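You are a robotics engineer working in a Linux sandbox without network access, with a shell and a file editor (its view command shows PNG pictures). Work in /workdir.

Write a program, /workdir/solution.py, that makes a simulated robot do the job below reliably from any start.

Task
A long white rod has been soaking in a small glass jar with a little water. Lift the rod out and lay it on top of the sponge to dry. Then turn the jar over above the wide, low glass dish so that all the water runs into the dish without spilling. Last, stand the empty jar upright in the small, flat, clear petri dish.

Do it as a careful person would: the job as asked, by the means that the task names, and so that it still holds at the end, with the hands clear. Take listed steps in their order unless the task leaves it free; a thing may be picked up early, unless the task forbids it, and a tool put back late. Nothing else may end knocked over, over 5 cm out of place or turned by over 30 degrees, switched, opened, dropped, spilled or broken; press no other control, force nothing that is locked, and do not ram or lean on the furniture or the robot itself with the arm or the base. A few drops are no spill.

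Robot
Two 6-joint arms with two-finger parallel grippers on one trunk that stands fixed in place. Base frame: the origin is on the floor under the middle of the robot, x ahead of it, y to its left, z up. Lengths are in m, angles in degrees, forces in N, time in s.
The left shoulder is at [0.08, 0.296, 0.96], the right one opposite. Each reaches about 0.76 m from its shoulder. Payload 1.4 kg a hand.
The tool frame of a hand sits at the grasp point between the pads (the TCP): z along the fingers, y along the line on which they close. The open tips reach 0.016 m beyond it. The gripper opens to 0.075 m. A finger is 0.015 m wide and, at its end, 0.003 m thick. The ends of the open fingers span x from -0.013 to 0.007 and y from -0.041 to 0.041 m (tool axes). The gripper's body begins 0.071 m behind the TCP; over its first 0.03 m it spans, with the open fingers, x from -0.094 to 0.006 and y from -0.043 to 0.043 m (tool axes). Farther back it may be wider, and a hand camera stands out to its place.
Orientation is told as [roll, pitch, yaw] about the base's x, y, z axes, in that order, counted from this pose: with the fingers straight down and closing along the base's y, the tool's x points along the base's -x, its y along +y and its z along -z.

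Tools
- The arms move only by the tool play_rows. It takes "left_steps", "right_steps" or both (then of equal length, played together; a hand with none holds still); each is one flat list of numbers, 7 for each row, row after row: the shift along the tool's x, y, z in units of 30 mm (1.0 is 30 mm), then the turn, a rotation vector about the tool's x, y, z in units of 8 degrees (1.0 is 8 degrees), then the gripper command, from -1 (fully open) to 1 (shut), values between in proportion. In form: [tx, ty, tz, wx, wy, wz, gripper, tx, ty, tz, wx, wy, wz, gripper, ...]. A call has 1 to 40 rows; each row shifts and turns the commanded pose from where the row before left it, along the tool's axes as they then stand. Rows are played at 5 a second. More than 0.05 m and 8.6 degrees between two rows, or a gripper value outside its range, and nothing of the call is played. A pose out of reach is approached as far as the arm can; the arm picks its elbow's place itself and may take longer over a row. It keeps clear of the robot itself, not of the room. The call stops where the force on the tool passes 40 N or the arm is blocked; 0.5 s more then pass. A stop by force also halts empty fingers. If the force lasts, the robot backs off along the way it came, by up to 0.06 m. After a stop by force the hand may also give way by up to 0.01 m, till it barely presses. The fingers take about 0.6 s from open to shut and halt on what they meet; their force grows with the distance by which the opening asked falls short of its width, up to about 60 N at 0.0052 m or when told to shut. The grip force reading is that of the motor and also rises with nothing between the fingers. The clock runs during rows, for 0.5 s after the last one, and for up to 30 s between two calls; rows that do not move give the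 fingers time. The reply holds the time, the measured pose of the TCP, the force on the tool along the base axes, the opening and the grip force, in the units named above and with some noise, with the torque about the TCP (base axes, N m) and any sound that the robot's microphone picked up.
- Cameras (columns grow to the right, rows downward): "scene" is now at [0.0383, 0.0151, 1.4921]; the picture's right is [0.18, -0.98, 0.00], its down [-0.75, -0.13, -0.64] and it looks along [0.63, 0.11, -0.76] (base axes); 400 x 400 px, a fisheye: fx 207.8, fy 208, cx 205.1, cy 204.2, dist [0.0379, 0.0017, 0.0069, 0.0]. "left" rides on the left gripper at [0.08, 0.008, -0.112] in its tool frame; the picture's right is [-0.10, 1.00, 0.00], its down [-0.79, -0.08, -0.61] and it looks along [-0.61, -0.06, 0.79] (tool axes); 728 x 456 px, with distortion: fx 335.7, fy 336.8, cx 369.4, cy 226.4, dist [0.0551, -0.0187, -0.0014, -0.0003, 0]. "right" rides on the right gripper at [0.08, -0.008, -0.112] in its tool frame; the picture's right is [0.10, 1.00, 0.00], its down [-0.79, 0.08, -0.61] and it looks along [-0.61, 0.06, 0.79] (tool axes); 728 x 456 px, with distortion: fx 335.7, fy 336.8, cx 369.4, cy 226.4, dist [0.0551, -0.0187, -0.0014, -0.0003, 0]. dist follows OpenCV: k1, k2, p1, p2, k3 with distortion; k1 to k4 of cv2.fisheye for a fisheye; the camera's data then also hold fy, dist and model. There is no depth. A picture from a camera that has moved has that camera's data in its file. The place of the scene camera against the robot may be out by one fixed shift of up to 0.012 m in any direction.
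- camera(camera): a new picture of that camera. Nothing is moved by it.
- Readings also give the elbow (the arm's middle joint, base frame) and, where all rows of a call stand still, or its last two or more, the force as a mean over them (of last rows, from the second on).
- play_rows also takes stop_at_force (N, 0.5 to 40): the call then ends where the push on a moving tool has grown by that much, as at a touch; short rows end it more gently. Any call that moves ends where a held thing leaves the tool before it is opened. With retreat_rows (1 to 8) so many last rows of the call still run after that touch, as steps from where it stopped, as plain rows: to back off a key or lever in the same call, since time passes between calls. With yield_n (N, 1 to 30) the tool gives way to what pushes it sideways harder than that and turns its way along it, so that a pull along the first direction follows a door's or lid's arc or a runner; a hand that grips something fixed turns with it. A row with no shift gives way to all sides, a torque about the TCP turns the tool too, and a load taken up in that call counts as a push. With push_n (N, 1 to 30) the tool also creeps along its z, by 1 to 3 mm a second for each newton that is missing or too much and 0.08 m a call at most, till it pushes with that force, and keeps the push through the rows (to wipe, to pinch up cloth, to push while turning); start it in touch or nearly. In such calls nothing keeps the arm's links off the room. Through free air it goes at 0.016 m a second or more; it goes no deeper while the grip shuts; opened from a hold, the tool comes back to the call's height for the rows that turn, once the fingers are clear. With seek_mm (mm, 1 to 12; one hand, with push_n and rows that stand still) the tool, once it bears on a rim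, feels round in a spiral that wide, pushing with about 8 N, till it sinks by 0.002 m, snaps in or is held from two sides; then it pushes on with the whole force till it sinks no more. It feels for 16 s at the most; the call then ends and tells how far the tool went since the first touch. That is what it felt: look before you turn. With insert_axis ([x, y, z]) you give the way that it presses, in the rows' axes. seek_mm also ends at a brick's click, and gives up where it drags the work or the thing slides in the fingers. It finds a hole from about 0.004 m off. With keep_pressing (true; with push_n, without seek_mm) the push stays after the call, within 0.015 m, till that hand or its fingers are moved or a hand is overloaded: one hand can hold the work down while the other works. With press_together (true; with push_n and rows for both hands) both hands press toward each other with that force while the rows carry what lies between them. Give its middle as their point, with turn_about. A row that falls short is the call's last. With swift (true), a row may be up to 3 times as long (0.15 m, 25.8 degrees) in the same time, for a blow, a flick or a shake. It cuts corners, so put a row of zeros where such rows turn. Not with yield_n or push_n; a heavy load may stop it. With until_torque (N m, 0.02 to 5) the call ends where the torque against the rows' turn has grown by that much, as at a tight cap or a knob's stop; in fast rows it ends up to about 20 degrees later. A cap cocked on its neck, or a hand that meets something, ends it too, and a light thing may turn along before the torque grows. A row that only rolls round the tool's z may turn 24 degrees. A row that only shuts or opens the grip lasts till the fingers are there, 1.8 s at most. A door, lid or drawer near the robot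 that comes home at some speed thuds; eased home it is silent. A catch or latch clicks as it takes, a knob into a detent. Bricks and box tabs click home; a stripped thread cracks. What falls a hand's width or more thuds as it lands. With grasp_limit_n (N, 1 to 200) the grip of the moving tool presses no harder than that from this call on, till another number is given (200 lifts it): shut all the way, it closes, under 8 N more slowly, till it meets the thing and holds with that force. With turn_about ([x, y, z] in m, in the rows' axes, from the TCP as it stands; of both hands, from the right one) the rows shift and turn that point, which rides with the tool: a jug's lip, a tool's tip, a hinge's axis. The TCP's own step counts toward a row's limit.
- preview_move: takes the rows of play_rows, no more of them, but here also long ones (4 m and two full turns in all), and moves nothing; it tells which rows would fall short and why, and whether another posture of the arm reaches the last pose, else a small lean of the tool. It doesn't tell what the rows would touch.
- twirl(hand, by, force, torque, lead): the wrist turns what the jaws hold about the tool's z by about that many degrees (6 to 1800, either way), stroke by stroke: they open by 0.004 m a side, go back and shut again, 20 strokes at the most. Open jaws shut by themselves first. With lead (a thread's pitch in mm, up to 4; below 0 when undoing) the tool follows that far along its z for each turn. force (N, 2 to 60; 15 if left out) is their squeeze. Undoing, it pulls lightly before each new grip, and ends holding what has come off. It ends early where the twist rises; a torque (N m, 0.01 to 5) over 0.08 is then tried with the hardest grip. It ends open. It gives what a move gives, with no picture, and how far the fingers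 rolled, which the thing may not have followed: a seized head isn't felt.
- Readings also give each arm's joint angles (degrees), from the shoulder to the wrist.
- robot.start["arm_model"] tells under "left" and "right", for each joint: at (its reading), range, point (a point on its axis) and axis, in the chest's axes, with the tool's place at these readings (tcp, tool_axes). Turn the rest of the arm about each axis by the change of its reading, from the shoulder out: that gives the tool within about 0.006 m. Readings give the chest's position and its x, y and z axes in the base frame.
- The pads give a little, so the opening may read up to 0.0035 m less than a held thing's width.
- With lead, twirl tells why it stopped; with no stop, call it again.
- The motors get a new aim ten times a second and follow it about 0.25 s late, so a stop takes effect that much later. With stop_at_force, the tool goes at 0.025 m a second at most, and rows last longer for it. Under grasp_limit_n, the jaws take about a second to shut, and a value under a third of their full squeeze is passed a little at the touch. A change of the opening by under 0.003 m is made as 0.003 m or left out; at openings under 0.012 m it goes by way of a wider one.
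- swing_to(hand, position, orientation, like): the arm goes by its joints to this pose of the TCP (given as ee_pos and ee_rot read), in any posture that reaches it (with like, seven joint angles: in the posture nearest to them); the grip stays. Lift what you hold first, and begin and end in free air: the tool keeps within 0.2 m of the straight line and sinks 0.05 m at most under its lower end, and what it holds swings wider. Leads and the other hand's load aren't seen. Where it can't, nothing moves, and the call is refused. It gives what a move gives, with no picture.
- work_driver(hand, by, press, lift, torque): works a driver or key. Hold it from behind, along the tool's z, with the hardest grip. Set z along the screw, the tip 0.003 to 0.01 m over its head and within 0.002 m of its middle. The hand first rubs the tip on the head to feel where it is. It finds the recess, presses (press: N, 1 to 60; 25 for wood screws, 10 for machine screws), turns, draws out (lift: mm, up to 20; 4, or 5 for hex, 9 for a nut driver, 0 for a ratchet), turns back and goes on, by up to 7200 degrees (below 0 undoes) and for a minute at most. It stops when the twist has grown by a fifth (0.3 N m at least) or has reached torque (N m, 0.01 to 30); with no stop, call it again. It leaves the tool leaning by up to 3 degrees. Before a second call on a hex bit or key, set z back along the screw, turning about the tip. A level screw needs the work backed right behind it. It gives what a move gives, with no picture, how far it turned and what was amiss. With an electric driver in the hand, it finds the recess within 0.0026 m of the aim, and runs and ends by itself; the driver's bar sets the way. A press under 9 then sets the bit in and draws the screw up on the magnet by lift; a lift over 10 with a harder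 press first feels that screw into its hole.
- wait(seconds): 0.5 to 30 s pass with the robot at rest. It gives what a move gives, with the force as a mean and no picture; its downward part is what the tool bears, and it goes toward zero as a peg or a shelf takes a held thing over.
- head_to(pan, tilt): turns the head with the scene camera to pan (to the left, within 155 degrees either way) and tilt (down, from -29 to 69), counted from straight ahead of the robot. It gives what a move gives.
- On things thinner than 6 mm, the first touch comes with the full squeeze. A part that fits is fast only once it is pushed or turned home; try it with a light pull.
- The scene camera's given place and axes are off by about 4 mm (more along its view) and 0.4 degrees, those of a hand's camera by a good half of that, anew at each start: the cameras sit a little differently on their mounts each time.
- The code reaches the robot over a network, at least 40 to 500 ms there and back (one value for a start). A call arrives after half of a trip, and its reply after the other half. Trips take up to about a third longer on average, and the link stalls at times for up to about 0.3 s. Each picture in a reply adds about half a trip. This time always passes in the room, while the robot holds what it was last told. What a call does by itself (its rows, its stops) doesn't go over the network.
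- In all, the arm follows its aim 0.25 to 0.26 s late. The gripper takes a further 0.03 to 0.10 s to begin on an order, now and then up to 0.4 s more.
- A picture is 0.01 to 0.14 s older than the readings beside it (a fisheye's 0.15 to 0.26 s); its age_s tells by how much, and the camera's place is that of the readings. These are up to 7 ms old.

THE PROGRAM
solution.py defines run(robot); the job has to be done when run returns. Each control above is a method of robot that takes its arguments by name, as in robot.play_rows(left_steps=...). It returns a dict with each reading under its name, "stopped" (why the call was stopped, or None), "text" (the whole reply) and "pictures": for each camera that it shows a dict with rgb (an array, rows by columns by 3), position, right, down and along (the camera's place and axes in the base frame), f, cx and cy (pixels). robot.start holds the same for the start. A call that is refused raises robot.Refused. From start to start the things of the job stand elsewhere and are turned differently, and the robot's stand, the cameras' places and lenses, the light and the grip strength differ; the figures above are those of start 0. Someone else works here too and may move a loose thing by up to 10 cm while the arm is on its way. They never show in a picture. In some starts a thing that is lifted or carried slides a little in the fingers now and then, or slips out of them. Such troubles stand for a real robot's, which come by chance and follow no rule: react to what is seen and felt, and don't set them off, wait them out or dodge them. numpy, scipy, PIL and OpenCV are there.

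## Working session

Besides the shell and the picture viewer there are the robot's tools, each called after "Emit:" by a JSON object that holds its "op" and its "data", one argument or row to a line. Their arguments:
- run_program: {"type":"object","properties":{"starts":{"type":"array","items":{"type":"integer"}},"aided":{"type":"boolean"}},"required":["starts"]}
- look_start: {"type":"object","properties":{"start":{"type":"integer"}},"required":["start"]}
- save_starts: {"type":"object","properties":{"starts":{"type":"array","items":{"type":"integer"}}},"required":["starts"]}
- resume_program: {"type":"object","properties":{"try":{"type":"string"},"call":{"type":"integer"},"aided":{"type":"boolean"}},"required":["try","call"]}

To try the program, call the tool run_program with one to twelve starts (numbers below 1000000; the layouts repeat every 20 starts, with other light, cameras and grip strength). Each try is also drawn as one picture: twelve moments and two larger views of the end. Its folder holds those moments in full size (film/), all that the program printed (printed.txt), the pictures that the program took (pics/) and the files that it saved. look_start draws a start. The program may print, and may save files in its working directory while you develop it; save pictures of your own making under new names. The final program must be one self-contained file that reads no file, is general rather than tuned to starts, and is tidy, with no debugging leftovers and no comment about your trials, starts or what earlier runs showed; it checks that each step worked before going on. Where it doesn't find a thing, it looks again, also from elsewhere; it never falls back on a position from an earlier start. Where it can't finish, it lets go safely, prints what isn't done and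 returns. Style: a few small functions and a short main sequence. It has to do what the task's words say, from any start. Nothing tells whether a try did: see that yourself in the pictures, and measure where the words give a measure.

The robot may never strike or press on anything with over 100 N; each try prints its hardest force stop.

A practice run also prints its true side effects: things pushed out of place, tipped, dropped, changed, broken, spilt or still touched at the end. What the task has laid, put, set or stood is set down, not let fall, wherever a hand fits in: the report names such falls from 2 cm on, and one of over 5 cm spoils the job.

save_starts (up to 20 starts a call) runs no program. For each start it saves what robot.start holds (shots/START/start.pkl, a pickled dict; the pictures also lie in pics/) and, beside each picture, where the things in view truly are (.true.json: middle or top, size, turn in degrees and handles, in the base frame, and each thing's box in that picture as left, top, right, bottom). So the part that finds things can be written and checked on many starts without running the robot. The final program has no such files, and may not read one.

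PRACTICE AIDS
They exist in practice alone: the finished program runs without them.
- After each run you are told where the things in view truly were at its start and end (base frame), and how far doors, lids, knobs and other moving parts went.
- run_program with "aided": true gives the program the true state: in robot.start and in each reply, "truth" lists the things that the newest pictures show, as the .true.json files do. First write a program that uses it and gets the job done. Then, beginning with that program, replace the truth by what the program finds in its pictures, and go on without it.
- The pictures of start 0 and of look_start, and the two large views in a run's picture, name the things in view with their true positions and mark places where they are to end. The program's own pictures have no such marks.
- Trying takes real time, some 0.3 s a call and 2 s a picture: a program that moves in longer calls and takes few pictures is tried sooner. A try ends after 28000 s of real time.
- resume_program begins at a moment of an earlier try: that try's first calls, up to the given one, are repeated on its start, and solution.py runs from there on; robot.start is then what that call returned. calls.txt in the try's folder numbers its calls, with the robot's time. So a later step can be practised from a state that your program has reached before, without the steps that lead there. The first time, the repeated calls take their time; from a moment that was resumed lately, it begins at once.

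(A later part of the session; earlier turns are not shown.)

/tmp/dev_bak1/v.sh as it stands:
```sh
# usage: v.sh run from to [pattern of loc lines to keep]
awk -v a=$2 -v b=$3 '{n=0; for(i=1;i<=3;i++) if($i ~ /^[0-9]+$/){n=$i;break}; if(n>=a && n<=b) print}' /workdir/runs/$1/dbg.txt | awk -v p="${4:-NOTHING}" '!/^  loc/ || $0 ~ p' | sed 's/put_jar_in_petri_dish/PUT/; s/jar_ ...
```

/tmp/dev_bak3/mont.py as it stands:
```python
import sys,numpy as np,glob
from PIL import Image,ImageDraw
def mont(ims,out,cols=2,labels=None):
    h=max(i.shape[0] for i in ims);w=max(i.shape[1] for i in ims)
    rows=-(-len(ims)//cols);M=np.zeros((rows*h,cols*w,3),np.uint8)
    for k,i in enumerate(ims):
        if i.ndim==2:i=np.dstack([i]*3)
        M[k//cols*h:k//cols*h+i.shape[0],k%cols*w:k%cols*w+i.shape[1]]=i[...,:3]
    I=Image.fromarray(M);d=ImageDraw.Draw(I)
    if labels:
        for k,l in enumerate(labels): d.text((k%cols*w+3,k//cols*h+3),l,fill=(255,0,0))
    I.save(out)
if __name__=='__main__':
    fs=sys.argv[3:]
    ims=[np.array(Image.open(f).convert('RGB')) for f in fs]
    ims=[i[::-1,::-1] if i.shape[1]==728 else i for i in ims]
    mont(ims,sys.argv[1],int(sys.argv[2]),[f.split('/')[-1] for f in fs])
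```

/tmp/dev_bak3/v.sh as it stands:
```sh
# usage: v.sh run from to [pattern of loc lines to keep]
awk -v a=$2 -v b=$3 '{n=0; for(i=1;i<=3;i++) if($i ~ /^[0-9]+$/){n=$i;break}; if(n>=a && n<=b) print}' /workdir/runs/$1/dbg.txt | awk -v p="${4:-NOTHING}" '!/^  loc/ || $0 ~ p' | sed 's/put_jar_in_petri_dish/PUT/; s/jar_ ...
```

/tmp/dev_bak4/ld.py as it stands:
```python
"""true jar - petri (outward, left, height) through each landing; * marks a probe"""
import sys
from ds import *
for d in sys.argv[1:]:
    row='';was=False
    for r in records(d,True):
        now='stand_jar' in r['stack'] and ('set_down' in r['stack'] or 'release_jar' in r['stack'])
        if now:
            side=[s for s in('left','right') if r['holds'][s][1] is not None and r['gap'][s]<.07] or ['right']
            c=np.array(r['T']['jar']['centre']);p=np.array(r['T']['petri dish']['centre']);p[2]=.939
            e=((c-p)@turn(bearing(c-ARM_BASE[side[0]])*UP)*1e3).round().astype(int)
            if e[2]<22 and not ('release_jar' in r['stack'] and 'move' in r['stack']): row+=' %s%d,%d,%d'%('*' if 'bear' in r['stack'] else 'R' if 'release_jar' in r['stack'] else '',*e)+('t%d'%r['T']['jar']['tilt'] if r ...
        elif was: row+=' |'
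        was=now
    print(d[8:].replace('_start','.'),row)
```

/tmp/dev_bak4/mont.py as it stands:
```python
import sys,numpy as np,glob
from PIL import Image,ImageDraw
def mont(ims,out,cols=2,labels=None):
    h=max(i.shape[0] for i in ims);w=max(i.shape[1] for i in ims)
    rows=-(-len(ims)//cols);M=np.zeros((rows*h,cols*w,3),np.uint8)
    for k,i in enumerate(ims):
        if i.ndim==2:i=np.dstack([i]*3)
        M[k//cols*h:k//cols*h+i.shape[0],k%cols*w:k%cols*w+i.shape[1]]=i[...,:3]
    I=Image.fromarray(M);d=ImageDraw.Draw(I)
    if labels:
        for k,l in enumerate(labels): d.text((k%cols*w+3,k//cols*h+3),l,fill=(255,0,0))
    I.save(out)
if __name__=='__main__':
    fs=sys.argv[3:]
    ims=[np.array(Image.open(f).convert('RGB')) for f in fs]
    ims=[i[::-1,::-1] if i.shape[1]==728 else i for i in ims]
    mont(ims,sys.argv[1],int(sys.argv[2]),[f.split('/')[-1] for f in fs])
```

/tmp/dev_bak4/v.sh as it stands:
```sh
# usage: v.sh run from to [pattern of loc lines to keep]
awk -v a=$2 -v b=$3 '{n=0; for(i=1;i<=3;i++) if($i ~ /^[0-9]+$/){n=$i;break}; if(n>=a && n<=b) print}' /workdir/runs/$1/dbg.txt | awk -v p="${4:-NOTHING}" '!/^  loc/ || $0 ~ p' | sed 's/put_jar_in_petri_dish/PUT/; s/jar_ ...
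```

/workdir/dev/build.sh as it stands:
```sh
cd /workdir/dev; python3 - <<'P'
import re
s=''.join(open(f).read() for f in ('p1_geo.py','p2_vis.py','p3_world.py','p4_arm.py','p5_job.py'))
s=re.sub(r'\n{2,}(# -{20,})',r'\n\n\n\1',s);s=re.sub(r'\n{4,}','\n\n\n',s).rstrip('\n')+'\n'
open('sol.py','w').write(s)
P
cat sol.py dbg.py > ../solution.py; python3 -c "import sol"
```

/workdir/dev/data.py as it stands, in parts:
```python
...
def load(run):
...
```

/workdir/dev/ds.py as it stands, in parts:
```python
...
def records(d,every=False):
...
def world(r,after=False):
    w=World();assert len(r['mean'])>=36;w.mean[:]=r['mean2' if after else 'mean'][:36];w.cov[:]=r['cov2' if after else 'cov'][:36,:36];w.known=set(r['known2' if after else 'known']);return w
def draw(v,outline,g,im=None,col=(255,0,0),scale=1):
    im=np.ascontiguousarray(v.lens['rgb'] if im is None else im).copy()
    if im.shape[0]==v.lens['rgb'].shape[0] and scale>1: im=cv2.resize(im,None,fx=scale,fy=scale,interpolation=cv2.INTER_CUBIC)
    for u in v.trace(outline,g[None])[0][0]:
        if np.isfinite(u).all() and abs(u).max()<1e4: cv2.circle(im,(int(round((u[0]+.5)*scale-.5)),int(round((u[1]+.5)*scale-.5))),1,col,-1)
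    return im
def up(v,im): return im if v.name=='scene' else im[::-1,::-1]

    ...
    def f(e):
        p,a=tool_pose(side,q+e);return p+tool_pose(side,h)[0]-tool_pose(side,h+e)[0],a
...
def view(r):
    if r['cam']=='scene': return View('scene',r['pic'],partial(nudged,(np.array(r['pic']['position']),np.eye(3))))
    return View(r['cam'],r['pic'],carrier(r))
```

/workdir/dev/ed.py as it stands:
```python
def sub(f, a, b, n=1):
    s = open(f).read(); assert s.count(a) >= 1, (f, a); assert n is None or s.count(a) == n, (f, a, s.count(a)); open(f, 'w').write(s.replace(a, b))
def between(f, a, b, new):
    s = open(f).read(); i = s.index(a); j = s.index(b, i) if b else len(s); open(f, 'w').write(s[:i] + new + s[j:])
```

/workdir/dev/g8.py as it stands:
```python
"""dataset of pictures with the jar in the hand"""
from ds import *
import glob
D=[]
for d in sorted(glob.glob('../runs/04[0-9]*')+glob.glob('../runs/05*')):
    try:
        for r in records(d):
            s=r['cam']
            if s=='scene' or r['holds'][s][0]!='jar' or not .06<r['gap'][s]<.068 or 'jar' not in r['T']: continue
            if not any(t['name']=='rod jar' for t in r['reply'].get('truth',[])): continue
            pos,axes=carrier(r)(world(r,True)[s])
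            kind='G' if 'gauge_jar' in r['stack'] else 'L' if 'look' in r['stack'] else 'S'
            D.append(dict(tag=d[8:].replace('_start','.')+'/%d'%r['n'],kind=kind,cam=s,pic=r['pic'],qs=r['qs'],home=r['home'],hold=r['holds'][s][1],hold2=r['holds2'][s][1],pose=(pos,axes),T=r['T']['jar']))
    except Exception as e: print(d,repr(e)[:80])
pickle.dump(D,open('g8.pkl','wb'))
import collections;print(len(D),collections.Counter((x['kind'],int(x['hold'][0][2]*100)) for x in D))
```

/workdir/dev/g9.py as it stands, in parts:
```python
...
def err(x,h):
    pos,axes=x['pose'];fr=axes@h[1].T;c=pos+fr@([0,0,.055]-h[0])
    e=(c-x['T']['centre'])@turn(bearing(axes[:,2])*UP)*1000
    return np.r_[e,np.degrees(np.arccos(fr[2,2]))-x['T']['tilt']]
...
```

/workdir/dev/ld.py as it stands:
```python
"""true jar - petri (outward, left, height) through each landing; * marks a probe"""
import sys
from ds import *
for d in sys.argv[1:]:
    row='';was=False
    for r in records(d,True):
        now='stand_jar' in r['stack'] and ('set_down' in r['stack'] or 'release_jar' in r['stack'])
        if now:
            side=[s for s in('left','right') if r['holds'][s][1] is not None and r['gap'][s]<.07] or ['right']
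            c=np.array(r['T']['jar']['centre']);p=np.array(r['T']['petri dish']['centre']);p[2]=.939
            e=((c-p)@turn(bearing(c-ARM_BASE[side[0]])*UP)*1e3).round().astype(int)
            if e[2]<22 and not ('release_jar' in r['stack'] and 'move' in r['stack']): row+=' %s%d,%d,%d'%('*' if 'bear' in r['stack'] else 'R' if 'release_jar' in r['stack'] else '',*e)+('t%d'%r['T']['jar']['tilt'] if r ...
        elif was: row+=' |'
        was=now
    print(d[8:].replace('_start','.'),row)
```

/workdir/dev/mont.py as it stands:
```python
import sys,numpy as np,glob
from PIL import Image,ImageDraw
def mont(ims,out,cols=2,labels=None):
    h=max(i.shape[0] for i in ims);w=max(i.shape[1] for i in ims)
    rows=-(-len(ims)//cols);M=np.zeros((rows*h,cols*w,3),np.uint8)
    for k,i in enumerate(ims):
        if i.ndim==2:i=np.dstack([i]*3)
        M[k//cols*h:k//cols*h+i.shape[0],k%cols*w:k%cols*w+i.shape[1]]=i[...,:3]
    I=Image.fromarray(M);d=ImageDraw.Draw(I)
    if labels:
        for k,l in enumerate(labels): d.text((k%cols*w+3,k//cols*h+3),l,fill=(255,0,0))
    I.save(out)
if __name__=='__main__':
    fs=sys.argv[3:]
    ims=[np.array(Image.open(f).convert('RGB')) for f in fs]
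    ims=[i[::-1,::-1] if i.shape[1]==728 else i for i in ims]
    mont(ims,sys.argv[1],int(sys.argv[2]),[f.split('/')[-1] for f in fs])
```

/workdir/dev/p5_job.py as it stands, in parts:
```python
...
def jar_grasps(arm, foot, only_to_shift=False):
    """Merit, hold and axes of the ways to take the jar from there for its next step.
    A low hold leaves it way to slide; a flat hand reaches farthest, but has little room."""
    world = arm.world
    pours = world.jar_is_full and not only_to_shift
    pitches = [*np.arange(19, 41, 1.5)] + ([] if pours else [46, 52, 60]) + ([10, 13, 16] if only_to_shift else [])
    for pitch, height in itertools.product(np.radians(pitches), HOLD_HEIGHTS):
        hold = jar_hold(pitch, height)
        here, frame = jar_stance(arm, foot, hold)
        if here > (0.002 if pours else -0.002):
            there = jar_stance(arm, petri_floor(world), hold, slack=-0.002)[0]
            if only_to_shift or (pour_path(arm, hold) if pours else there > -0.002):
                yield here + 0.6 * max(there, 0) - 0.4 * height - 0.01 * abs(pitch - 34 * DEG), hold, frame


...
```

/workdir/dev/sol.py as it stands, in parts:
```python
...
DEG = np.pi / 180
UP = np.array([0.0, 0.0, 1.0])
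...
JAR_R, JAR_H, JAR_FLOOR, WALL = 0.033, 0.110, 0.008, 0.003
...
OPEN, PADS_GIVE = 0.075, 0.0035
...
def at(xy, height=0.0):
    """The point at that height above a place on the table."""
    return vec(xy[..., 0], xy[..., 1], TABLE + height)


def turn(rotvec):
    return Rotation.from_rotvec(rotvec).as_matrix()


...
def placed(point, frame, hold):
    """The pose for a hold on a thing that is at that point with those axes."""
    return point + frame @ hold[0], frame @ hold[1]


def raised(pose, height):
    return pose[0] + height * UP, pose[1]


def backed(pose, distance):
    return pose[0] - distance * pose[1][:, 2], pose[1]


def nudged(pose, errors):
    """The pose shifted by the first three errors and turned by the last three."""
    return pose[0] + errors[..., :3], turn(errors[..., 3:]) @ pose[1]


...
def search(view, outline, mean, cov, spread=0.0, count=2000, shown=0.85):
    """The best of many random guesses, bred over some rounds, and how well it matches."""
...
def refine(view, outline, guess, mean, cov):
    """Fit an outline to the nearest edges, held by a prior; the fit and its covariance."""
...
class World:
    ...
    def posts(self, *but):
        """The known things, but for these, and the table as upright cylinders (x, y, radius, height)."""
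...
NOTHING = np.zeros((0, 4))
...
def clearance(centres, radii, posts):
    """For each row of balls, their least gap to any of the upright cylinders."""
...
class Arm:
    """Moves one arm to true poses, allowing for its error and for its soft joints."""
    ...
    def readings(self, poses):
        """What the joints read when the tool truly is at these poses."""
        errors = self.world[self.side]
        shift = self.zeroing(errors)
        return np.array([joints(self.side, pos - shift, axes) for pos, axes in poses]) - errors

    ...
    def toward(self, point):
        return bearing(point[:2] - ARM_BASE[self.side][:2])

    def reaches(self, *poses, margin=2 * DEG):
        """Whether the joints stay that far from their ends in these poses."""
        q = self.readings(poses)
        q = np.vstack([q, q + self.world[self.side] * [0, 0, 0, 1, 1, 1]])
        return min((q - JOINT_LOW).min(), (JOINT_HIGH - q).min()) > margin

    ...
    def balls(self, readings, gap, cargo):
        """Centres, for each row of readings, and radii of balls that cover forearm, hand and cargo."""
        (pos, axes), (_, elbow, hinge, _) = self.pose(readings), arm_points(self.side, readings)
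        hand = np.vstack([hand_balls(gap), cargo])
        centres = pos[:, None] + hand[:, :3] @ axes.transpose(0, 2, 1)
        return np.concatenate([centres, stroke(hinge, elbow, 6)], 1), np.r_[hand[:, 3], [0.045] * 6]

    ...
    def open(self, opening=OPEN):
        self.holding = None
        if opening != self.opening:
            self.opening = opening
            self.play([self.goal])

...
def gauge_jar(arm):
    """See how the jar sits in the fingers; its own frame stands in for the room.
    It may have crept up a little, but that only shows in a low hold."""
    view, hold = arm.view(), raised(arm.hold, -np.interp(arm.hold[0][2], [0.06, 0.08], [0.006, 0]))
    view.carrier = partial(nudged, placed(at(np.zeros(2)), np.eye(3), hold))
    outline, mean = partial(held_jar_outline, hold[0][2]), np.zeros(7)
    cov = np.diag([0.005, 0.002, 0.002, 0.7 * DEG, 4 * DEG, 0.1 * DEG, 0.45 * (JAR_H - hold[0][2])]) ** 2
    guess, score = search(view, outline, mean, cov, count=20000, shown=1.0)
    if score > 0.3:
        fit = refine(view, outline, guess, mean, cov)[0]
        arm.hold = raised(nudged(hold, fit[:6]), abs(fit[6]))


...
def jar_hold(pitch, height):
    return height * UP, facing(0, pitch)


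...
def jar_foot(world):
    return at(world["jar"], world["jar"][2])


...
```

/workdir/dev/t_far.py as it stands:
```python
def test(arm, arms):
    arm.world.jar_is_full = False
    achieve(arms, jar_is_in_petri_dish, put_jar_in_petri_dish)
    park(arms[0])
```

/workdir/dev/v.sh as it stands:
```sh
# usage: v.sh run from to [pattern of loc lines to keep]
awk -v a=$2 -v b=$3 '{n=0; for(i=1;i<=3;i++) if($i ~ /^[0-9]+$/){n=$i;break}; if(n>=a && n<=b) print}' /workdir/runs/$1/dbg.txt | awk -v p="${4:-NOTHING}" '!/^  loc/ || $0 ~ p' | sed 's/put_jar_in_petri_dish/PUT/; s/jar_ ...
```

Emit:
{"op": "resume_program", "data": {
  "try": "057_start123",
  "call": 132,
  "aided": true
}}

```text
start 123: the program ran to its end; ended at 669 s after 126 calls; force stops 0; side effects: none; picture: runs/058_start123/film.png
truly, at the start (base frame, m): white stirring rod middle [0.686, 0.007, 0.98], turned -45.0 degrees; sponge middle [0.584, -0.048, 0.896]; rod jar middle [0.672, 0.021, 0.935], turned -45.0 degrees; crystallising dish middle [0.658, 0.223, 0.922], turned 50.0 degrees; petri dish middle [0.627, -0.176, 0.887], turned 38.0 degrees; lab wipes box middle [0.581, 0.504, 1.051], turned -56.0 degrees; masking tape roll middle [0.806, -0.22, 0.904], turned -45.0 degrees
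truly, at the end (base frame, m): white stirring rod middle [0.588, -0.053, 0.916], turned 49.0 degrees; sponge middle [0.584, -0.048, 0.896]; rod jar middle [0.745, -0.049, 0.935], turned -61.0 degrees; crystallising dish middle [0.658, 0.223, 0.922], turned 50.0 degrees; petri dish middle [0.627, -0.176, 0.887], turned 38.0 degrees; masking tape roll middle [0.806, -0.22, 0.904], turned -45.0 degrees; lab wipes box middle [0.581, 0.504, 1.051], turned -56.0 degrees
trouble at 9 the jar can't be taken to its next place
trouble at 19 the jar can't be taken to its next place
trouble at 29 the jar can't be taken to its next place
trouble at 39 the jar can't be taken to its next place
trouble at 49 the jar can't be taken to its next place
trouble at 59 the jar can't be taken to its next place
trouble at 69 the jar can't be taken to its next place
trouble at 79 the jar can't be taken to its next place
trouble at 89 the jar can't be taken to its next place
trouble at 99 the jar can't be taken to its next place
trouble at 109 the jar can't be taken to its next place
trouble at 119 the jar can't be taken to its next place
trouble at 126 the jar can't be taken to its next place
 File "solution.py", line 1349, in test
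    achieve(arms, jar_is_in_petri_dish, put_jar_in_petri_dish)
    ~~~~~~~^^^^^^^^^^^^^^^^^^^^^^^^^^^^^^^^^^^^^^^^^^^^^^^^^^^
  File "solution.py", line 1228, in achieve
    raise Trouble(complaint)
<run_path>.Trouble: the jar can't be taken to its next place
```

```bash
cd /workdir/dev; python3 - <<'E'
from ds import *
R=list(records('../runs/058_start123',True));r=R[9];w=world(r);w.jar_is_full=False
class Rb: start=pickle.load(open('../runs/057_start123/log.pkl','rb'))[0]
a=Arm(Rb,w,'right');print(w['jar'],np.degrees(w['right']))
for h in(.075,.085,.096):
  for p in(10,13,16):
    hold=jar_hold(p*DEG,h);row=''
    for sw in range(-20,11,5):
        frame=turn((a.toward(jar_foot(w))+sw*DEG)*UP);way=[backed(placed(jar_foot(w),frame,hold),b) for b in(0,.03,.06)]
        if not a.reaches(*way,raised(way[0],.02),margin=DEG): continue
        c,rad=a.balls(a.readings(way),OPEN,NOTHING);posts=w.posts('jar')
        g=np.array([[clearance(c[:,[i]],rad[[i]],[q]).min() for q in posts] for i in range(len(rad))]);i,j=np.unravel_index(g.argmin(),g.shape)
        row+=' | sw%d %.0f ball%d post r%.3f q2 %.0f'%(sw,g.min()*1e3,i,posts[j][2],np.degrees(a.readings(way)[0,2]))
    print(h,p,row)
E
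```

```text
[ 7.50468557e-01 -4.97331302e-02  2.78844770e-04] [-0.10746407 -0.07392655  0.86339055 -1.35987215 -0.1129857  -0.85798382]
0.075 10  | sw-20 -44 ball2 post r0.052 q2 38 | sw-15 -44 ball2 post r0.052 q2 43 | sw-10 -38 ball2 post r0.052 q2 46 | sw-5 -28 ball2 post r0.052 q2 48 | sw0 -14 ball2 post r0.052 q2 48 | sw5 -12 ball2 post r9.000 q2 48 | sw10 -13 ball2 post r0.044 q2 46
0.075 13  | sw-15 -36 ball2 post r0.052 q2 37 | sw-10 -36 ball2 post r0.052 q2 40 | sw-5 -27 ball2 post r0.052 q2 42 | sw0 -15 ball2 post r0.052 q2 43 | sw5 -7 ball2 post r0.010 q2 42 | sw10 -9 ball2 post r0.044 q2 40
0.075 16  | sw-5 -28 ball2 post r0.052 q2 35 | sw0 -16 ball2 post r0.052 q2 36
0.085 10  | sw-20 -34 ball2 post r0.052 q2 36 | sw-15 -34 ball2 post r0.052 q2 41 | sw-10 -34 ball2 post r0.052 q2 45 | sw-5 -28 ball2 post r0.052 q2 46 | sw0 -14 ball2 post r0.052 q2 47 | sw5 -10 ball2 post r0.010 q2 46 | sw10 -8 ball2 post r0.044 q2 44
0.085 13  | sw-10 -26 ball2 post r0.052 q2 38 | sw-5 -26 ball2 post r0.052 q2 41 | sw0 -15 ball2 post r0.052 q2 41 | sw5 -7 ball2 post r0.010 q2 41 | sw10 -3 ball2 post r0.044 q2 38
0.085 16 
0.096 10  | sw-15 -23 ball2 post r0.052 q2 40 | sw-10 -23 ball2 post r0.052 q2 43 | sw-5 -23 ball2 post r0.052 q2 45 | sw0 -14 ball2 post r0.052 q2 45 | sw5 -10 ball2 post r0.010 q2 45 | sw10 -6 ball2 post r0.010 q2 43
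0.096 13  | sw-10 -21 ball2 post r0.010 q2 36 | sw-5 -19 ball2 post r0.010 q2 38 | sw0 -13 ball2 post r0.052 q2 39 | sw5 -7 ball2 post r0.010 q2 38 | sw10 -2 ball2 post r0.010 q2 36
0.096 16 
```

```bash
cd /workdir/dev; python3 - <<'E'
from ed import *
sub('p5_job.py','''        if here > (0.002 if pours else -0.002):''','''        if here > (-0.005 if only_to_shift else 0.002 if pours else -0.002):''')
E
sh build.sh; python3 mkres.py 057_start123 132 right t_far.py
```

```text
(no output)
```

Emit:
{"op": "resume_program", "data": {
  "try": "057_start123",
  "call": 132,
  "aided": true
}}

```text
start 123: the program ran to its end; ended at 462 s after 51 calls; force stops 0; side effects: none; picture: runs/059_start123/film.png
truly, at the start (base frame, m): white stirring rod middle [0.686, 0.007, 0.98], turned -45.0 degrees; sponge middle [0.584, -0.048, 0.896]; rod jar middle [0.672, 0.021, 0.935], turned -45.0 degrees; crystallising dish middle [0.658, 0.223, 0.922], turned 50.0 degrees; petri dish middle [0.627, -0.176, 0.887], turned 38.0 degrees; lab wipes box middle [0.581, 0.504, 1.051], turned -56.0 degrees; masking tape roll middle [0.806, -0.22, 0.904], turned -45.0 degrees
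truly, at the end (base frame, m): white stirring rod middle [0.588, -0.053, 0.916], turned 49.0 degrees; sponge middle [0.584, -0.048, 0.896]; rod jar middle [0.621, -0.18, 0.939], turned -80.0 degrees; crystallising dish middle [0.658, 0.223, 0.922], turned 50.0 degrees; petri dish middle [0.625, -0.177, 0.887], turned 37.0 degrees; lab wipes box middle [0.581, 0.504, 1.051], turned -56.0 degrees
```

```bash
cd /workdir/dev; sh v.sh 059_start123 7 52 "right (jar|petri)" | cut -c1-125 | grep -v "find>spot"; python3 ld.py ../runs/059*
```

```text
 loc 9 right jar OK [0.64, 0.65] [ 0.751 -0.05 0. ] [ 6. -1.]
== 10 363.5 _run>test>PUT>take_jar
 settle 10 0 left [ 1. -0. 4.] q [ 15. 40. 81. -17. 15. -3.]
 loc 11 right jar OK [0.56] [ 0.75 -0.05 0. ] [ 5. -1.]
 settle 12 3 left [ 0.6 -0.3 -2.5] q [ 16. 49. 67. -13. 14. -3.]
 settle 15 0 left [ 0.6 -0.3 -2.5] q [ 16. 49. 67. -13. 14. -3.]
 loc 16 right jar OK [0.51] [ 0.75 -0.05 0. ] [ 5. -1.]
 settle 17 0 left [-0.7 -0.5 1.5] q [ 17. 50. 66. -12. 13. -2.]
 settle 18 1 left [-0.6 0.8 -1.1] q [18. 65. 40. -1. 12. -2.]
== 21 391.0 _run>test>PUT>take_jar>lift_jar
 ~ 22 rod jar [0.737, -0.05, 0.983] tilt 1
 ~ 23 rod jar [0.406, -0.223, 1.083] tilt 40
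 loc 25 right petri dish OK [0.56, 0.55] [ 0.63 -0.178] [ 3. -2.]
== 26 401.7 _run>test>PUT>stand_jar>hover
 ~ 26 rod jar [0.625, -0.174, 0.98] tilt 1
 ~ 27 rod jar [0.627, -0.174, 0.983] tilt 1
 ~ 29 rod jar [0.628, -0.174, 0.986] tilt 1
 settle 26 3 left [-0.2 0.7 -0.2] q [ 12. 23. 99. -19. 0. 1.]
 gauge 30 [0.33] None hold [-1.8 0.5 90. ] pitch 17.9 roll -1.3 jar at [ 0.636 -0.175 0.989] tilt 4.9
== 31 413.1 _run>test>PUT>stand_jar>lower>lower
 ~ 31 rod jar [0.624, -0.179, 0.983] tilt 5
 ~ 32 rod jar [0.626, -0.178, 0.982] tilt 5
 ~ 33 rod jar [0.625, -0.178, 0.974] tilt 5
 ~ 34 rod jar [0.625, -0.178, 0.967] tilt 5
 lower 30 25.0 [[0, -1, 2], [1, -1, 7], [1, -1, 5], [1, -1, 5]]
== 35 423.7 _run>test>PUT>stand_jar
 loc 35 right petri dish -- [-0.0] [ 0.63 -0.178] [ 3. -2.]
== 36 423.7 _run>test>PUT>stand_jar>set_down>set_down>lower>lower
 ~ 36 rod jar [0.626, -0.178, 0.961] tilt 5
 ~ 37 rod jar [0.626, -0.178, 0.954] tilt 5
 ~ 38 rod jar [0.626, -0.177, 0.949] tilt 5
 ~ 39 rod jar [0.626, -0.178, 0.942] tilt 5
 lower 35 0.0 [[1, 0, 5], [1, 0, 4], [2, 0, 6], [1, 0, 5]]
== 40 433.7 _run>test>PUT>stand_jar>set_down>set_down
 stands 42 2.7
== 43 441.1 _run>test>PUT>stand_jar>release_jar
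 ~ 43 rod jar [0.621, -0.18, 0.939] tilt 0
 ~ 43 tri dish [0.625, -0.177, 0.887] tilt 0
 loc 47 right jar OK [0.63] [ 0.625 -0.182 0.004] [ 4. -2.]
 loc 47 right petri dish OK [0.5, 0.61] [ 0.628 -0.179] [ 3. -2.]
 loc 50 right petri dish OK [0.65] [ 0.628 -0.179] [ 3. -2.]
 loc 50 right jar OK [0.62, 0.61] [ 0.625 -0.182 0.004] [ 4. -2.]
== 51 455.0 _run>test>park
059.123  -1,-2,15t5 -1,-1,10t5 -1,-2,3t5 -2,-1,2t5 *-2,-1,2t5 *-1,-1,2t5 R-5,-2,0 |
```

```bash
cd /workdir/dev; cat > g15.py <<'E'
import sys
from ds import *
from mont import mont
ims=[];lab=[]
for d in sys.argv[1:]:
    for r in records(d):
        if 'gauge_jar' not in r['stack']: continue
        h=r['holds2'][r['cam']][1]
        if h[0][2]<.08: continue
        v=view(r);o=partial(held_jar_outline,h[0][2]);v.carrier=partial(nudged,placed(at(np.zeros(2)),np.eye(3),h))
        ims.append(up(v,draw(v,o,np.zeros(7)))[60:,210:510]);lab.append('%s %d h%.0f'%(d[-3:],r['n'],h[0][2]*1000))
mont(ims[:10],'/tmp/a.png',5,lab[:10])
E
python3 g15.py ../runs/059* ../runs/057* ; grep "gauge " ../runs/05[67]*/dbg.txt | sed 's/.*runs.//; s/_start/./; s/.dbg.txt: *gauge//; s/None hold//; s/jar at.*tilt/tilt/; s/  */ /g'
```

```text
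056.106 84 [0.52] [-0.5 1.7 60. ] pitch 38.5 roll 0.3 tilt 4.7
056.115 81 [0.69] [-3. 0.4 54.8] pitch 39.8 roll -0.1 tilt 5.7
056.118 76 [0.59] [ 1.9 0.3 73.4] pitch 44.9 roll 0.2 tilt 11.3
056.119 79 [0.73] [ 0.1 2.2 56.2] pitch 34.0 roll -0.1 tilt 0.2
056.119 99 [0.65] [ 0.8 2.1 69.7] pitch 34.6 roll -0.1 tilt 0.7
056.119 138 [0.68] [-1.4 2. 46.1] pitch 34.6 roll 0.2 tilt 1.1
056.122 74 [0.77] [-5.9 0.3 47.2] pitch 32.5 roll 1.4 tilt 2.3
056.122 120 [0.45] [-0.7 0.3 96. ] pitch 23.8 roll -0.3 tilt 0.7
056.122 140 [0.43] [-1.5 0.3 96. ] pitch 23.2 roll -0.2 tilt 0.1
056.122 177 [0.52] [-0.4 0.7 91.8] pitch 23.5 roll 0.0 tilt 0.1
056.123 82 [0.5] [-1.5 1.3 43.6] pitch 37.3 roll 0.3 tilt 2.9
056.125 75 [0.64] [ 3.1 -0.3 66.9] pitch 39.8 roll 0.3 tilt 0.2
056.131 80 [0.46] [-0.4 1.2 47.9] pitch 33.8 roll 0.3 tilt 0.6
056.137 78 [0.4] [ 9.6 0.3 78.9] pitch 31.4 roll -0.1 tilt 0.5
056.146 80 [0.58] [-1.6 1. 48.1] pitch 33.8 roll 0.3 tilt 0.8
057.123 81 [0.47] [ 4.4 1. 45.6] pitch 35.4 roll 0.7 tilt 1.5
057.142 74 [0.73] [-0.7 2. 45.5] pitch 32.7 roll 0.6 tilt 1.5
057.142 121 [0.51] [-0.2 1.9 93.7] pitch 25.0 roll -0.0 tilt 0.3
057.143 82 [0.49] [ 1.5 2.9 52.2] pitch 40.7 roll 0.4 tilt 7.1
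057.143 133 [0.38] [ 0.9 1.9 95.9] pitch 26.8 roll -0.2 tilt 0.4
057.157 80 [0.42] [-0.5 -0.1 69.1] pitch 36.9 roll -0.1 tilt 5.7
057.162 77 [0.7] [-0.8 -0.2 45.7] pitch 33.9 roll 0.1 tilt 0.3
057.162 141 [0.4] [ 0.3 -0.8 96. ] pitch 22.7 roll 0.2 tilt 2.1
057.163 79 [0.52] [-1.1 -0.6 45.2] pitch 31.6 roll 0.1 tilt 2.3
057.163 135 [0.43] [ 2.2 -0.3 90.5] pitch 26.8 roll -0.3 tilt 0.4
```

View /tmp/a.png

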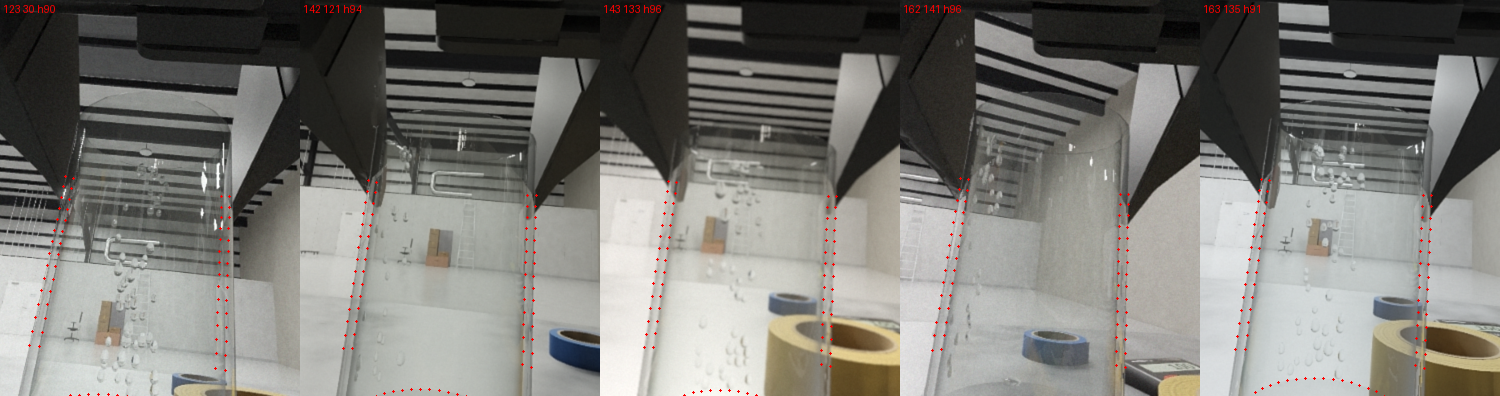

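```bash
cd /workdir/dev; sed -i "s#glob.glob('../runs/04\[0-9\]\*')#glob.glob('../runs/04[01]*')#" g8.py; python3 g8.py >/dev/null; cat > g16.py <<'E'
"""wide against narrow fits of the held jar"""
import sys
from ds import *
import g9
def fit(x,sx,sp,count):
    v=view(x);hold=raised(x['hold'],-np.interp(x['hold'][0][2],[0.06,0.08],[0.006,0]))
    v.carrier=partial(nudged,placed(at(np.zeros(2)),np.eye(3),hold));o,mean=partial(held_jar_outline,hold[0][2]),np.zeros(7)
    cov=np.diag([sx,0.002,0.002,0.7*DEG,sp*DEG,0.1*DEG,0.45*(JAR_H-hold[0][2])])**2
    g,s=search(v,o,mean,cov,count=count,shown=1.0);f=refine(v,o,g,mean,cov)[0]
    return s,raised(nudged(hold,f[:6]),abs(f[6]))
k=int(sys.argv[1]);D=[x for x in pickle.load(open('g8.pkl','rb')) if x['kind']in'GS'][k::2]
out=[]
for x in D:
    (s1,h1),(s2,h2)=fit(x,.005,4,20000),fit(x,.002,4,10000)
    out.append(dict(tag=x['tag']+x['kind'],s1=s1,s2=s2,e0=g9.err(x,x['hold']),e1=g9.err(x,h1),e2=g9.err(x,h2),h=x['hold'],h1=h1,h2=h2))
pickle.dump(out,open('/tmp/g16_%d.pkl'%k,'wb'))
E
export OMP_NUM_THREADS=1 OPENBLAS_NUM_THREADS=1
python3 g16.py 0 & python3 g16.py 1; wait; python3 - <<'E'
import pickle,numpy as np
O=sorted(pickle.load(open('/tmp/g16_0.pkl','rb'))+pickle.load(open('/tmp/g16_1.pkl','rb')),key=lambda o:o['tag'])
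print(len(O))
for o in O:
    if abs(o['e1'][0]-o['e2'][0])>3 or abs(o['e1'][3]-o['e2'][3])>2.5: print(o['tag'],'wide %.2f x%.0f t%.0f | narrow %.2f x%.0f t%.0f | before x%.0f t%.0f'%(o['s1'],o['e1'][0],o['e1'][3],o['s2'],o['e2'][0],o['e2'][3],o['e0'][0],o['e0'][3]))
E
```

```text
Traceback (most recent call last):
  File "/workdir/dev/g16.py", line 4, in <module>
    import g9
  File "/workdir/dev/g9.py", line 7, in <module>
    k,v=a.split('=');P[k]=v if k=='kinds' else float(v)
    ^^^
ValueError: not enough values to unpack (expected 2, got 1)
Traceback (most recent call last):
  File "/workdir/dev/g16.py", line 4, in <module>
    import g9
  File "/workdir/dev/g9.py", line 7, in <module>
    k,v=a.split('=');P[k]=v if k=='kinds' else float(v)
    ^^^
ValueError: not enough values to unpack (expected 2, got 1)
Traceback (most recent call last):
  File "<stdin>", line 2, in <module>
FileNotFoundError: [Errno 2] No such file or directory: '/tmp/g16_0.pkl'
```

```bash
cd /workdir/dev; sed -i 's/^import g9$/k=int(sys.argv.pop());import g9/; s/^k=int(sys.argv\[1\]);//' g16.py
export OMP_NUM_THREADS=1 OPENBLAS_NUM_THREADS=1
python3 g16.py 0 & python3 g16.py 1; wait; cat > g17.py <<'E'
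import pickle,numpy as np
O=sorted(pickle.load(open('/tmp/g16_0.pkl','rb'))+pickle.load(open('/tmp/g16_1.pkl','rb')),key=lambda o:o['tag'])
print(len(O))
for o in O:
    if abs(o['e1'][0]-o['e2'][0])>3 or abs(o['e1'][3]-o['e2'][3])>2.5: print(o['tag'],'wide %.2f x%.0f t%.0f | narrow %.2f x%.0f t%.0f | before x%.0f t%.0f'%(o['s1'],o['e1'][0],o['e1'][3],o['s2'],o['e2'][0],o['e2'][3],o['e0'][0],o['e0'][3]))
E
python3 g17.py
```

```text
186
040.11/245G wide 0.48 x6 t-1 | narrow 0.48 x0 t0 | before x-0 t-1
040.12/78G wide 0.35 x4 t2 | narrow 0.36 x3 t-0 | before x1 t-1
041.11/148G wide 0.47 x-1 t2 | narrow 0.44 x2 t-4 | before x2 t-4
041.11/156S wide 0.50 x8 t3 | narrow 0.51 x0 t-0 | before x2 t-1
041.17/91S wide 0.39 x7 t2 | narrow 0.39 x1 t2 | before x1 t0
051.26/208S wide 0.64 x7 t0 | narrow 0.63 x2 t-1 | before x3 t-1
052.5/164G wide 0.41 x9 t-1 | narrow 0.38 x3 t1 | before x-0 t-2
053.11/111G wide 0.45 x1 t0 | narrow 0.48 x-1 t4 | before x-1 t-4
055.106/234G wide 0.55 x1 t0 | narrow 0.38 x-6 t1 | before x-9 t0
055.106/244S wide 0.43 x-1 t0 | narrow 0.31 x-5 t1 | before x-10 t0
055.106/88G wide 0.40 x3 t-3 | narrow 0.40 x1 t0 | before x-1 t-4
055.115/155G wide 0.67 x4 t0 | narrow 0.47 x-3 t-1 | before x-7 t-1
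055.115/165S wide 0.65 x5 t0 | narrow 0.43 x-2 t-1 | before x-6 t-1
055.118/78G wide 0.44 x2 t1 | narrow 0.33 x12 t-2 | before x11 t-4
055.118/86S wide 0.49 x3 t-1 | narrow 0.39 x10 t-4 | before x11 t-5
055.118/95G wide 0.52 x2 t-1 | narrow 0.38 x5 t-2 | before x10 t-5
056.131/90S wide 0.58 x2 t0 | narrow 0.52 x-3 t0 | before x-1 t0
056.137/78G wide 0.40 x0 t-0 | narrow 0.35 x6 t1 | before x10 t-1
057.157/87S wide 0.46 x12 t-2 | narrow 0.54 x8 t-1 | before x10 t-3
057.163/140S wide 0.45 x8 t-0 | narrow 0.44 x2 t-1 | before x2 t-1
```

```bash
cd /workdir/dev; for r in 056_start137 056_start125 057_start157; do echo $r; sh v.sh $r 68 100 "petri" | grep -E "petri|gauge|stands|lower " | cut -c1-125 | head -8; done; python3 ld.py ../runs/057*
```

```text
056_start137
 loc 76 right petri dish OK [0.47, 0.48] [ 0.578 -0.162] [4. 2.]
 gauge 78 [0.4] None hold [ 9.6 0.3 78.9] pitch 31.4 roll -0.1 jar at [ 0.571 -0.163 1. ] tilt 0.5
 lower 78 25.0 [[-1, 2, 0], [0, 2, 4], [0, 2, 2], [0, 1, 5], [0, 1, 3]]
 loc 84 right petri dish -- [-0.0] [ 0.578 -0.162] [4. 2.]
 lower 84 0.0 [[0, 2, 3], [0, 2, 4], [0, 1, 1], [0, 1, 4]]
 stands 91 -0.9
 loc 96 right petri dish OK [0.31, 0.31] [ 0.578 -0.162] [2. 1.]
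 loc 99 right petri dish -- [0.29] [ 0.578 -0.162] [2. 1.]
056_start125
 loc 73 right petri dish OK [0.67, 0.67] [ 0.634 -0.159] [2. 1.]
 gauge 75 [0.64] None hold [ 3.1 -0.3 66.9] pitch 39.8 roll 0.3 jar at [ 0.635 -0.16 1.013] tilt 0.2
 lower 75 25.0 [[1, -1, 4], [2, -2, 2], [2, -1, 0], [2, -1, 0], [2, -1, -3], [3, -1, 2], [2, -1, 1]]
 loc 83 right petri dish OK [0.71] [ 0.634 -0.159] [2. 1.]
 lower 83 0.0 [[2, -2, 5], [2, -2, 6], [2, -2, 7], [2, -2, 7]]
 stands 90 -0.4
 loc 95 right petri dish OK [0.51, 0.51] [ 0.634 -0.159] [0. 1.]
 loc 98 right petri dish OK [0.64] [ 0.634 -0.159] [0. 1.]
057_start157
 loc 76 right petri dish OK [0.72, 0.73] [ 0.579 -0.165] [ 5. -1.]
 gauge 80 [0.42] None hold [-0.5 -0.1 69.1] pitch 36.9 roll -0.1 jar at [ 0.583 -0.164 1.007] tilt 5.7
 lower 80 25.0 [[0, 0, 1], [0, 0, 3], [1, 0, 3], [2, 0, 4], [2, 1, 5], [2, 0, 4]]
 loc 87 right petri dish OK [0.88] [ 0.579 -0.165] [ 5. -1.]
 lower 87 0.0 [[2, 1, 5], [2, 1, 4], [2, 1, 4], [2, 0, 4]]
 stands 97 -10.6
057.123 
057.142  1,-4,19 1,-4,1 1,-3,1 1,-3,0 1,-3,0 *1,-4,0 *1,-4,0 R1,-4,0 |
057.143  2,-4,16 2,-4,10 2,-4,1 3,-3,0 3,-3,0 *3,-3,0 *3,-3,0 R3,-3,0 |
057.157  -1,-2,21 -1,-2,15t3 -1,-2,13t3 *-3,-1,2t5 *1,-1,7t4 3,-1,4t3 *1,0,2t3 *2,-1,2t3 R-1,-2,0 |
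057.162  -7,-6,21 -5,-6,12 -3,-6,9 -2,-6,1 *-4,-5,1 *-3,-4,1 R-5,-5,0 |
057.163  2,-1,20 2,-1,15 2,-1,6 1,-1,1 2,-1,0 *1,-1,0 *1,-1,0 R1,-1,0 |
```

```bash
cd /workdir/dev; python3 - <<'E'
import pickle,numpy as np
np.set_printoptions(precision=1,suppress=True)
O=sorted(pickle.load(open('/tmp/g16_0.pkl','rb'))+pickle.load(open('/tmp/g16_1.pkl','rb')),key=lambda o:o['tag'])
def rep(name,E):
    E=np.array(E);x=E[:,0]-2.5
    print(name,'x rms %.1f >6: %d'%(np.sqrt((x**2).mean()),(abs(x)>6).sum()),'| z<-4: %d z>7: %d'%((E[:,2]<-4).sum(),(E[:,2]>7).sum()),'| tilt rms %.1f >2.5: %d'%(np.sqrt((E[:,3]**2).mean()),(abs(E[:,3])>2.5).sum()))
G=[o for o in O if o['tag'][-1]=='G']
for S in (G,O):
  print(len(S))
  rep('none  ',[o['e0'] for o in S]);rep('wide  ',[o['e1'] for o in S]);rep('narrow',[o['e2'] for o in S])
  for m in(.04,.07,.1): rep('m%.2f '%m,[o['e1'] if o['s1']>o['s2']+m else o['e2'] for o in S])
  print([ (o['tag'],round(o['s2'],2),o['e2'].round().tolist()) for o in S if max(o['s1'],o['s2'])<.39] if S is G else '')
E
```

```text
114
none   x rms 4.2 >6: 16 | z<-4: 4 z>7: 49 | tilt rms 2.6 >2.5: 29
wide   x rms 3.7 >6: 13 | z<-4: 6 z>7: 6 | tilt rms 1.3 >2.5: 9
narrow x rms 3.8 >6: 13 | z<-4: 5 z>7: 8 | tilt rms 1.4 >2.5: 11
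m0.04  x rms 3.6 >6: 11 | z<-4: 5 z>7: 6 | tilt rms 1.4 >2.5: 11
m0.07  x rms 3.6 >6: 11 | z<-4: 5 z>7: 6 | tilt rms 1.4 >2.5: 11
m0.10  x rms 3.6 >6: 11 | z<-4: 5 z>7: 6 | tilt rms 1.4 >2.5: 11
[('040.12/78G', np.float64(0.36), [3.0, -3.0, 3.0, -0.0]), ('052.5/111G', np.float64(0.33), [1.0, -2.0, 19.0, -3.0]), ('053.12/106G', np.float64(0.39), [4.0, -3.0, -5.0, 0.0]), ('055.117/92G', np.float64(0.36), [8.0, -2.0, -5.0, -0.0]), ('057.143/133G', np.float64(0.38), [4.0, -0.0, 6.0, -1.0]), ('059.123/30G', np.float64(0.33), [5.0, -3.0, 1.0, 4.0])]
186
none   x rms 4.2 >6: 26 | z<-4: 9 z>7: 69 | tilt rms 2.2 >2.5: 35
wide   x rms 3.7 >6: 19 | z<-4: 9 z>7: 9 | tilt rms 1.2 >2.5: 12
narrow x rms 3.8 >6: 20 | z<-4: 6 z>7: 11 | tilt rms 1.3 >2.5: 13
m0.04  x rms 3.6 >6: 16 | z<-4: 6 z>7: 9 | tilt rms 1.2 >2.5: 12
m0.07  x rms 3.6 >6: 16 | z<-4: 6 z>7: 9 | tilt rms 1.2 >2.5: 12
m0.10  x rms 3.6 >6: 17 | z<-4: 6 z>7: 9 | tilt rms 1.3 >2.5: 13
```

```bash
cd /workdir/dev; python3 - <<'E'
from ed import *
sub('p5_job.py','    if score > 0.3:\n','    if score > 0.35:\n')
E
sh build.sh; rm -rf /tmp/dev_bak6; mkdir /tmp/dev_bak6; cp p[1-5]*.py dbg.py sol.py /tmp/dev_bak6/; cp sol.py ../solution.py; awk 'length>120{print FILENAME": "FNR}' ../solution.py; grep -n "print(\|open(\|truth" ../solution.py; wc -l ../solution.py; md5sum ../solution.py
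```

```text
669:    def open(self, opening=OPEN):
676:        self.open(0.0)
736:        arm.open()
843:    arm.open(0.026)
918:    arm.open(0.014)
919:    arm.open(0.03)
1104:    arm.open()
1164:    arm.open()
1250:        print("Not done: %s (%s)." % ("; ".join(step[0] for step in left_to_do), trouble))
1255:        print("The hand isn't clear: %s." % trouble)
1255 ../solution.py
f77817865292f37e183622b100956540  ../solution.py
```

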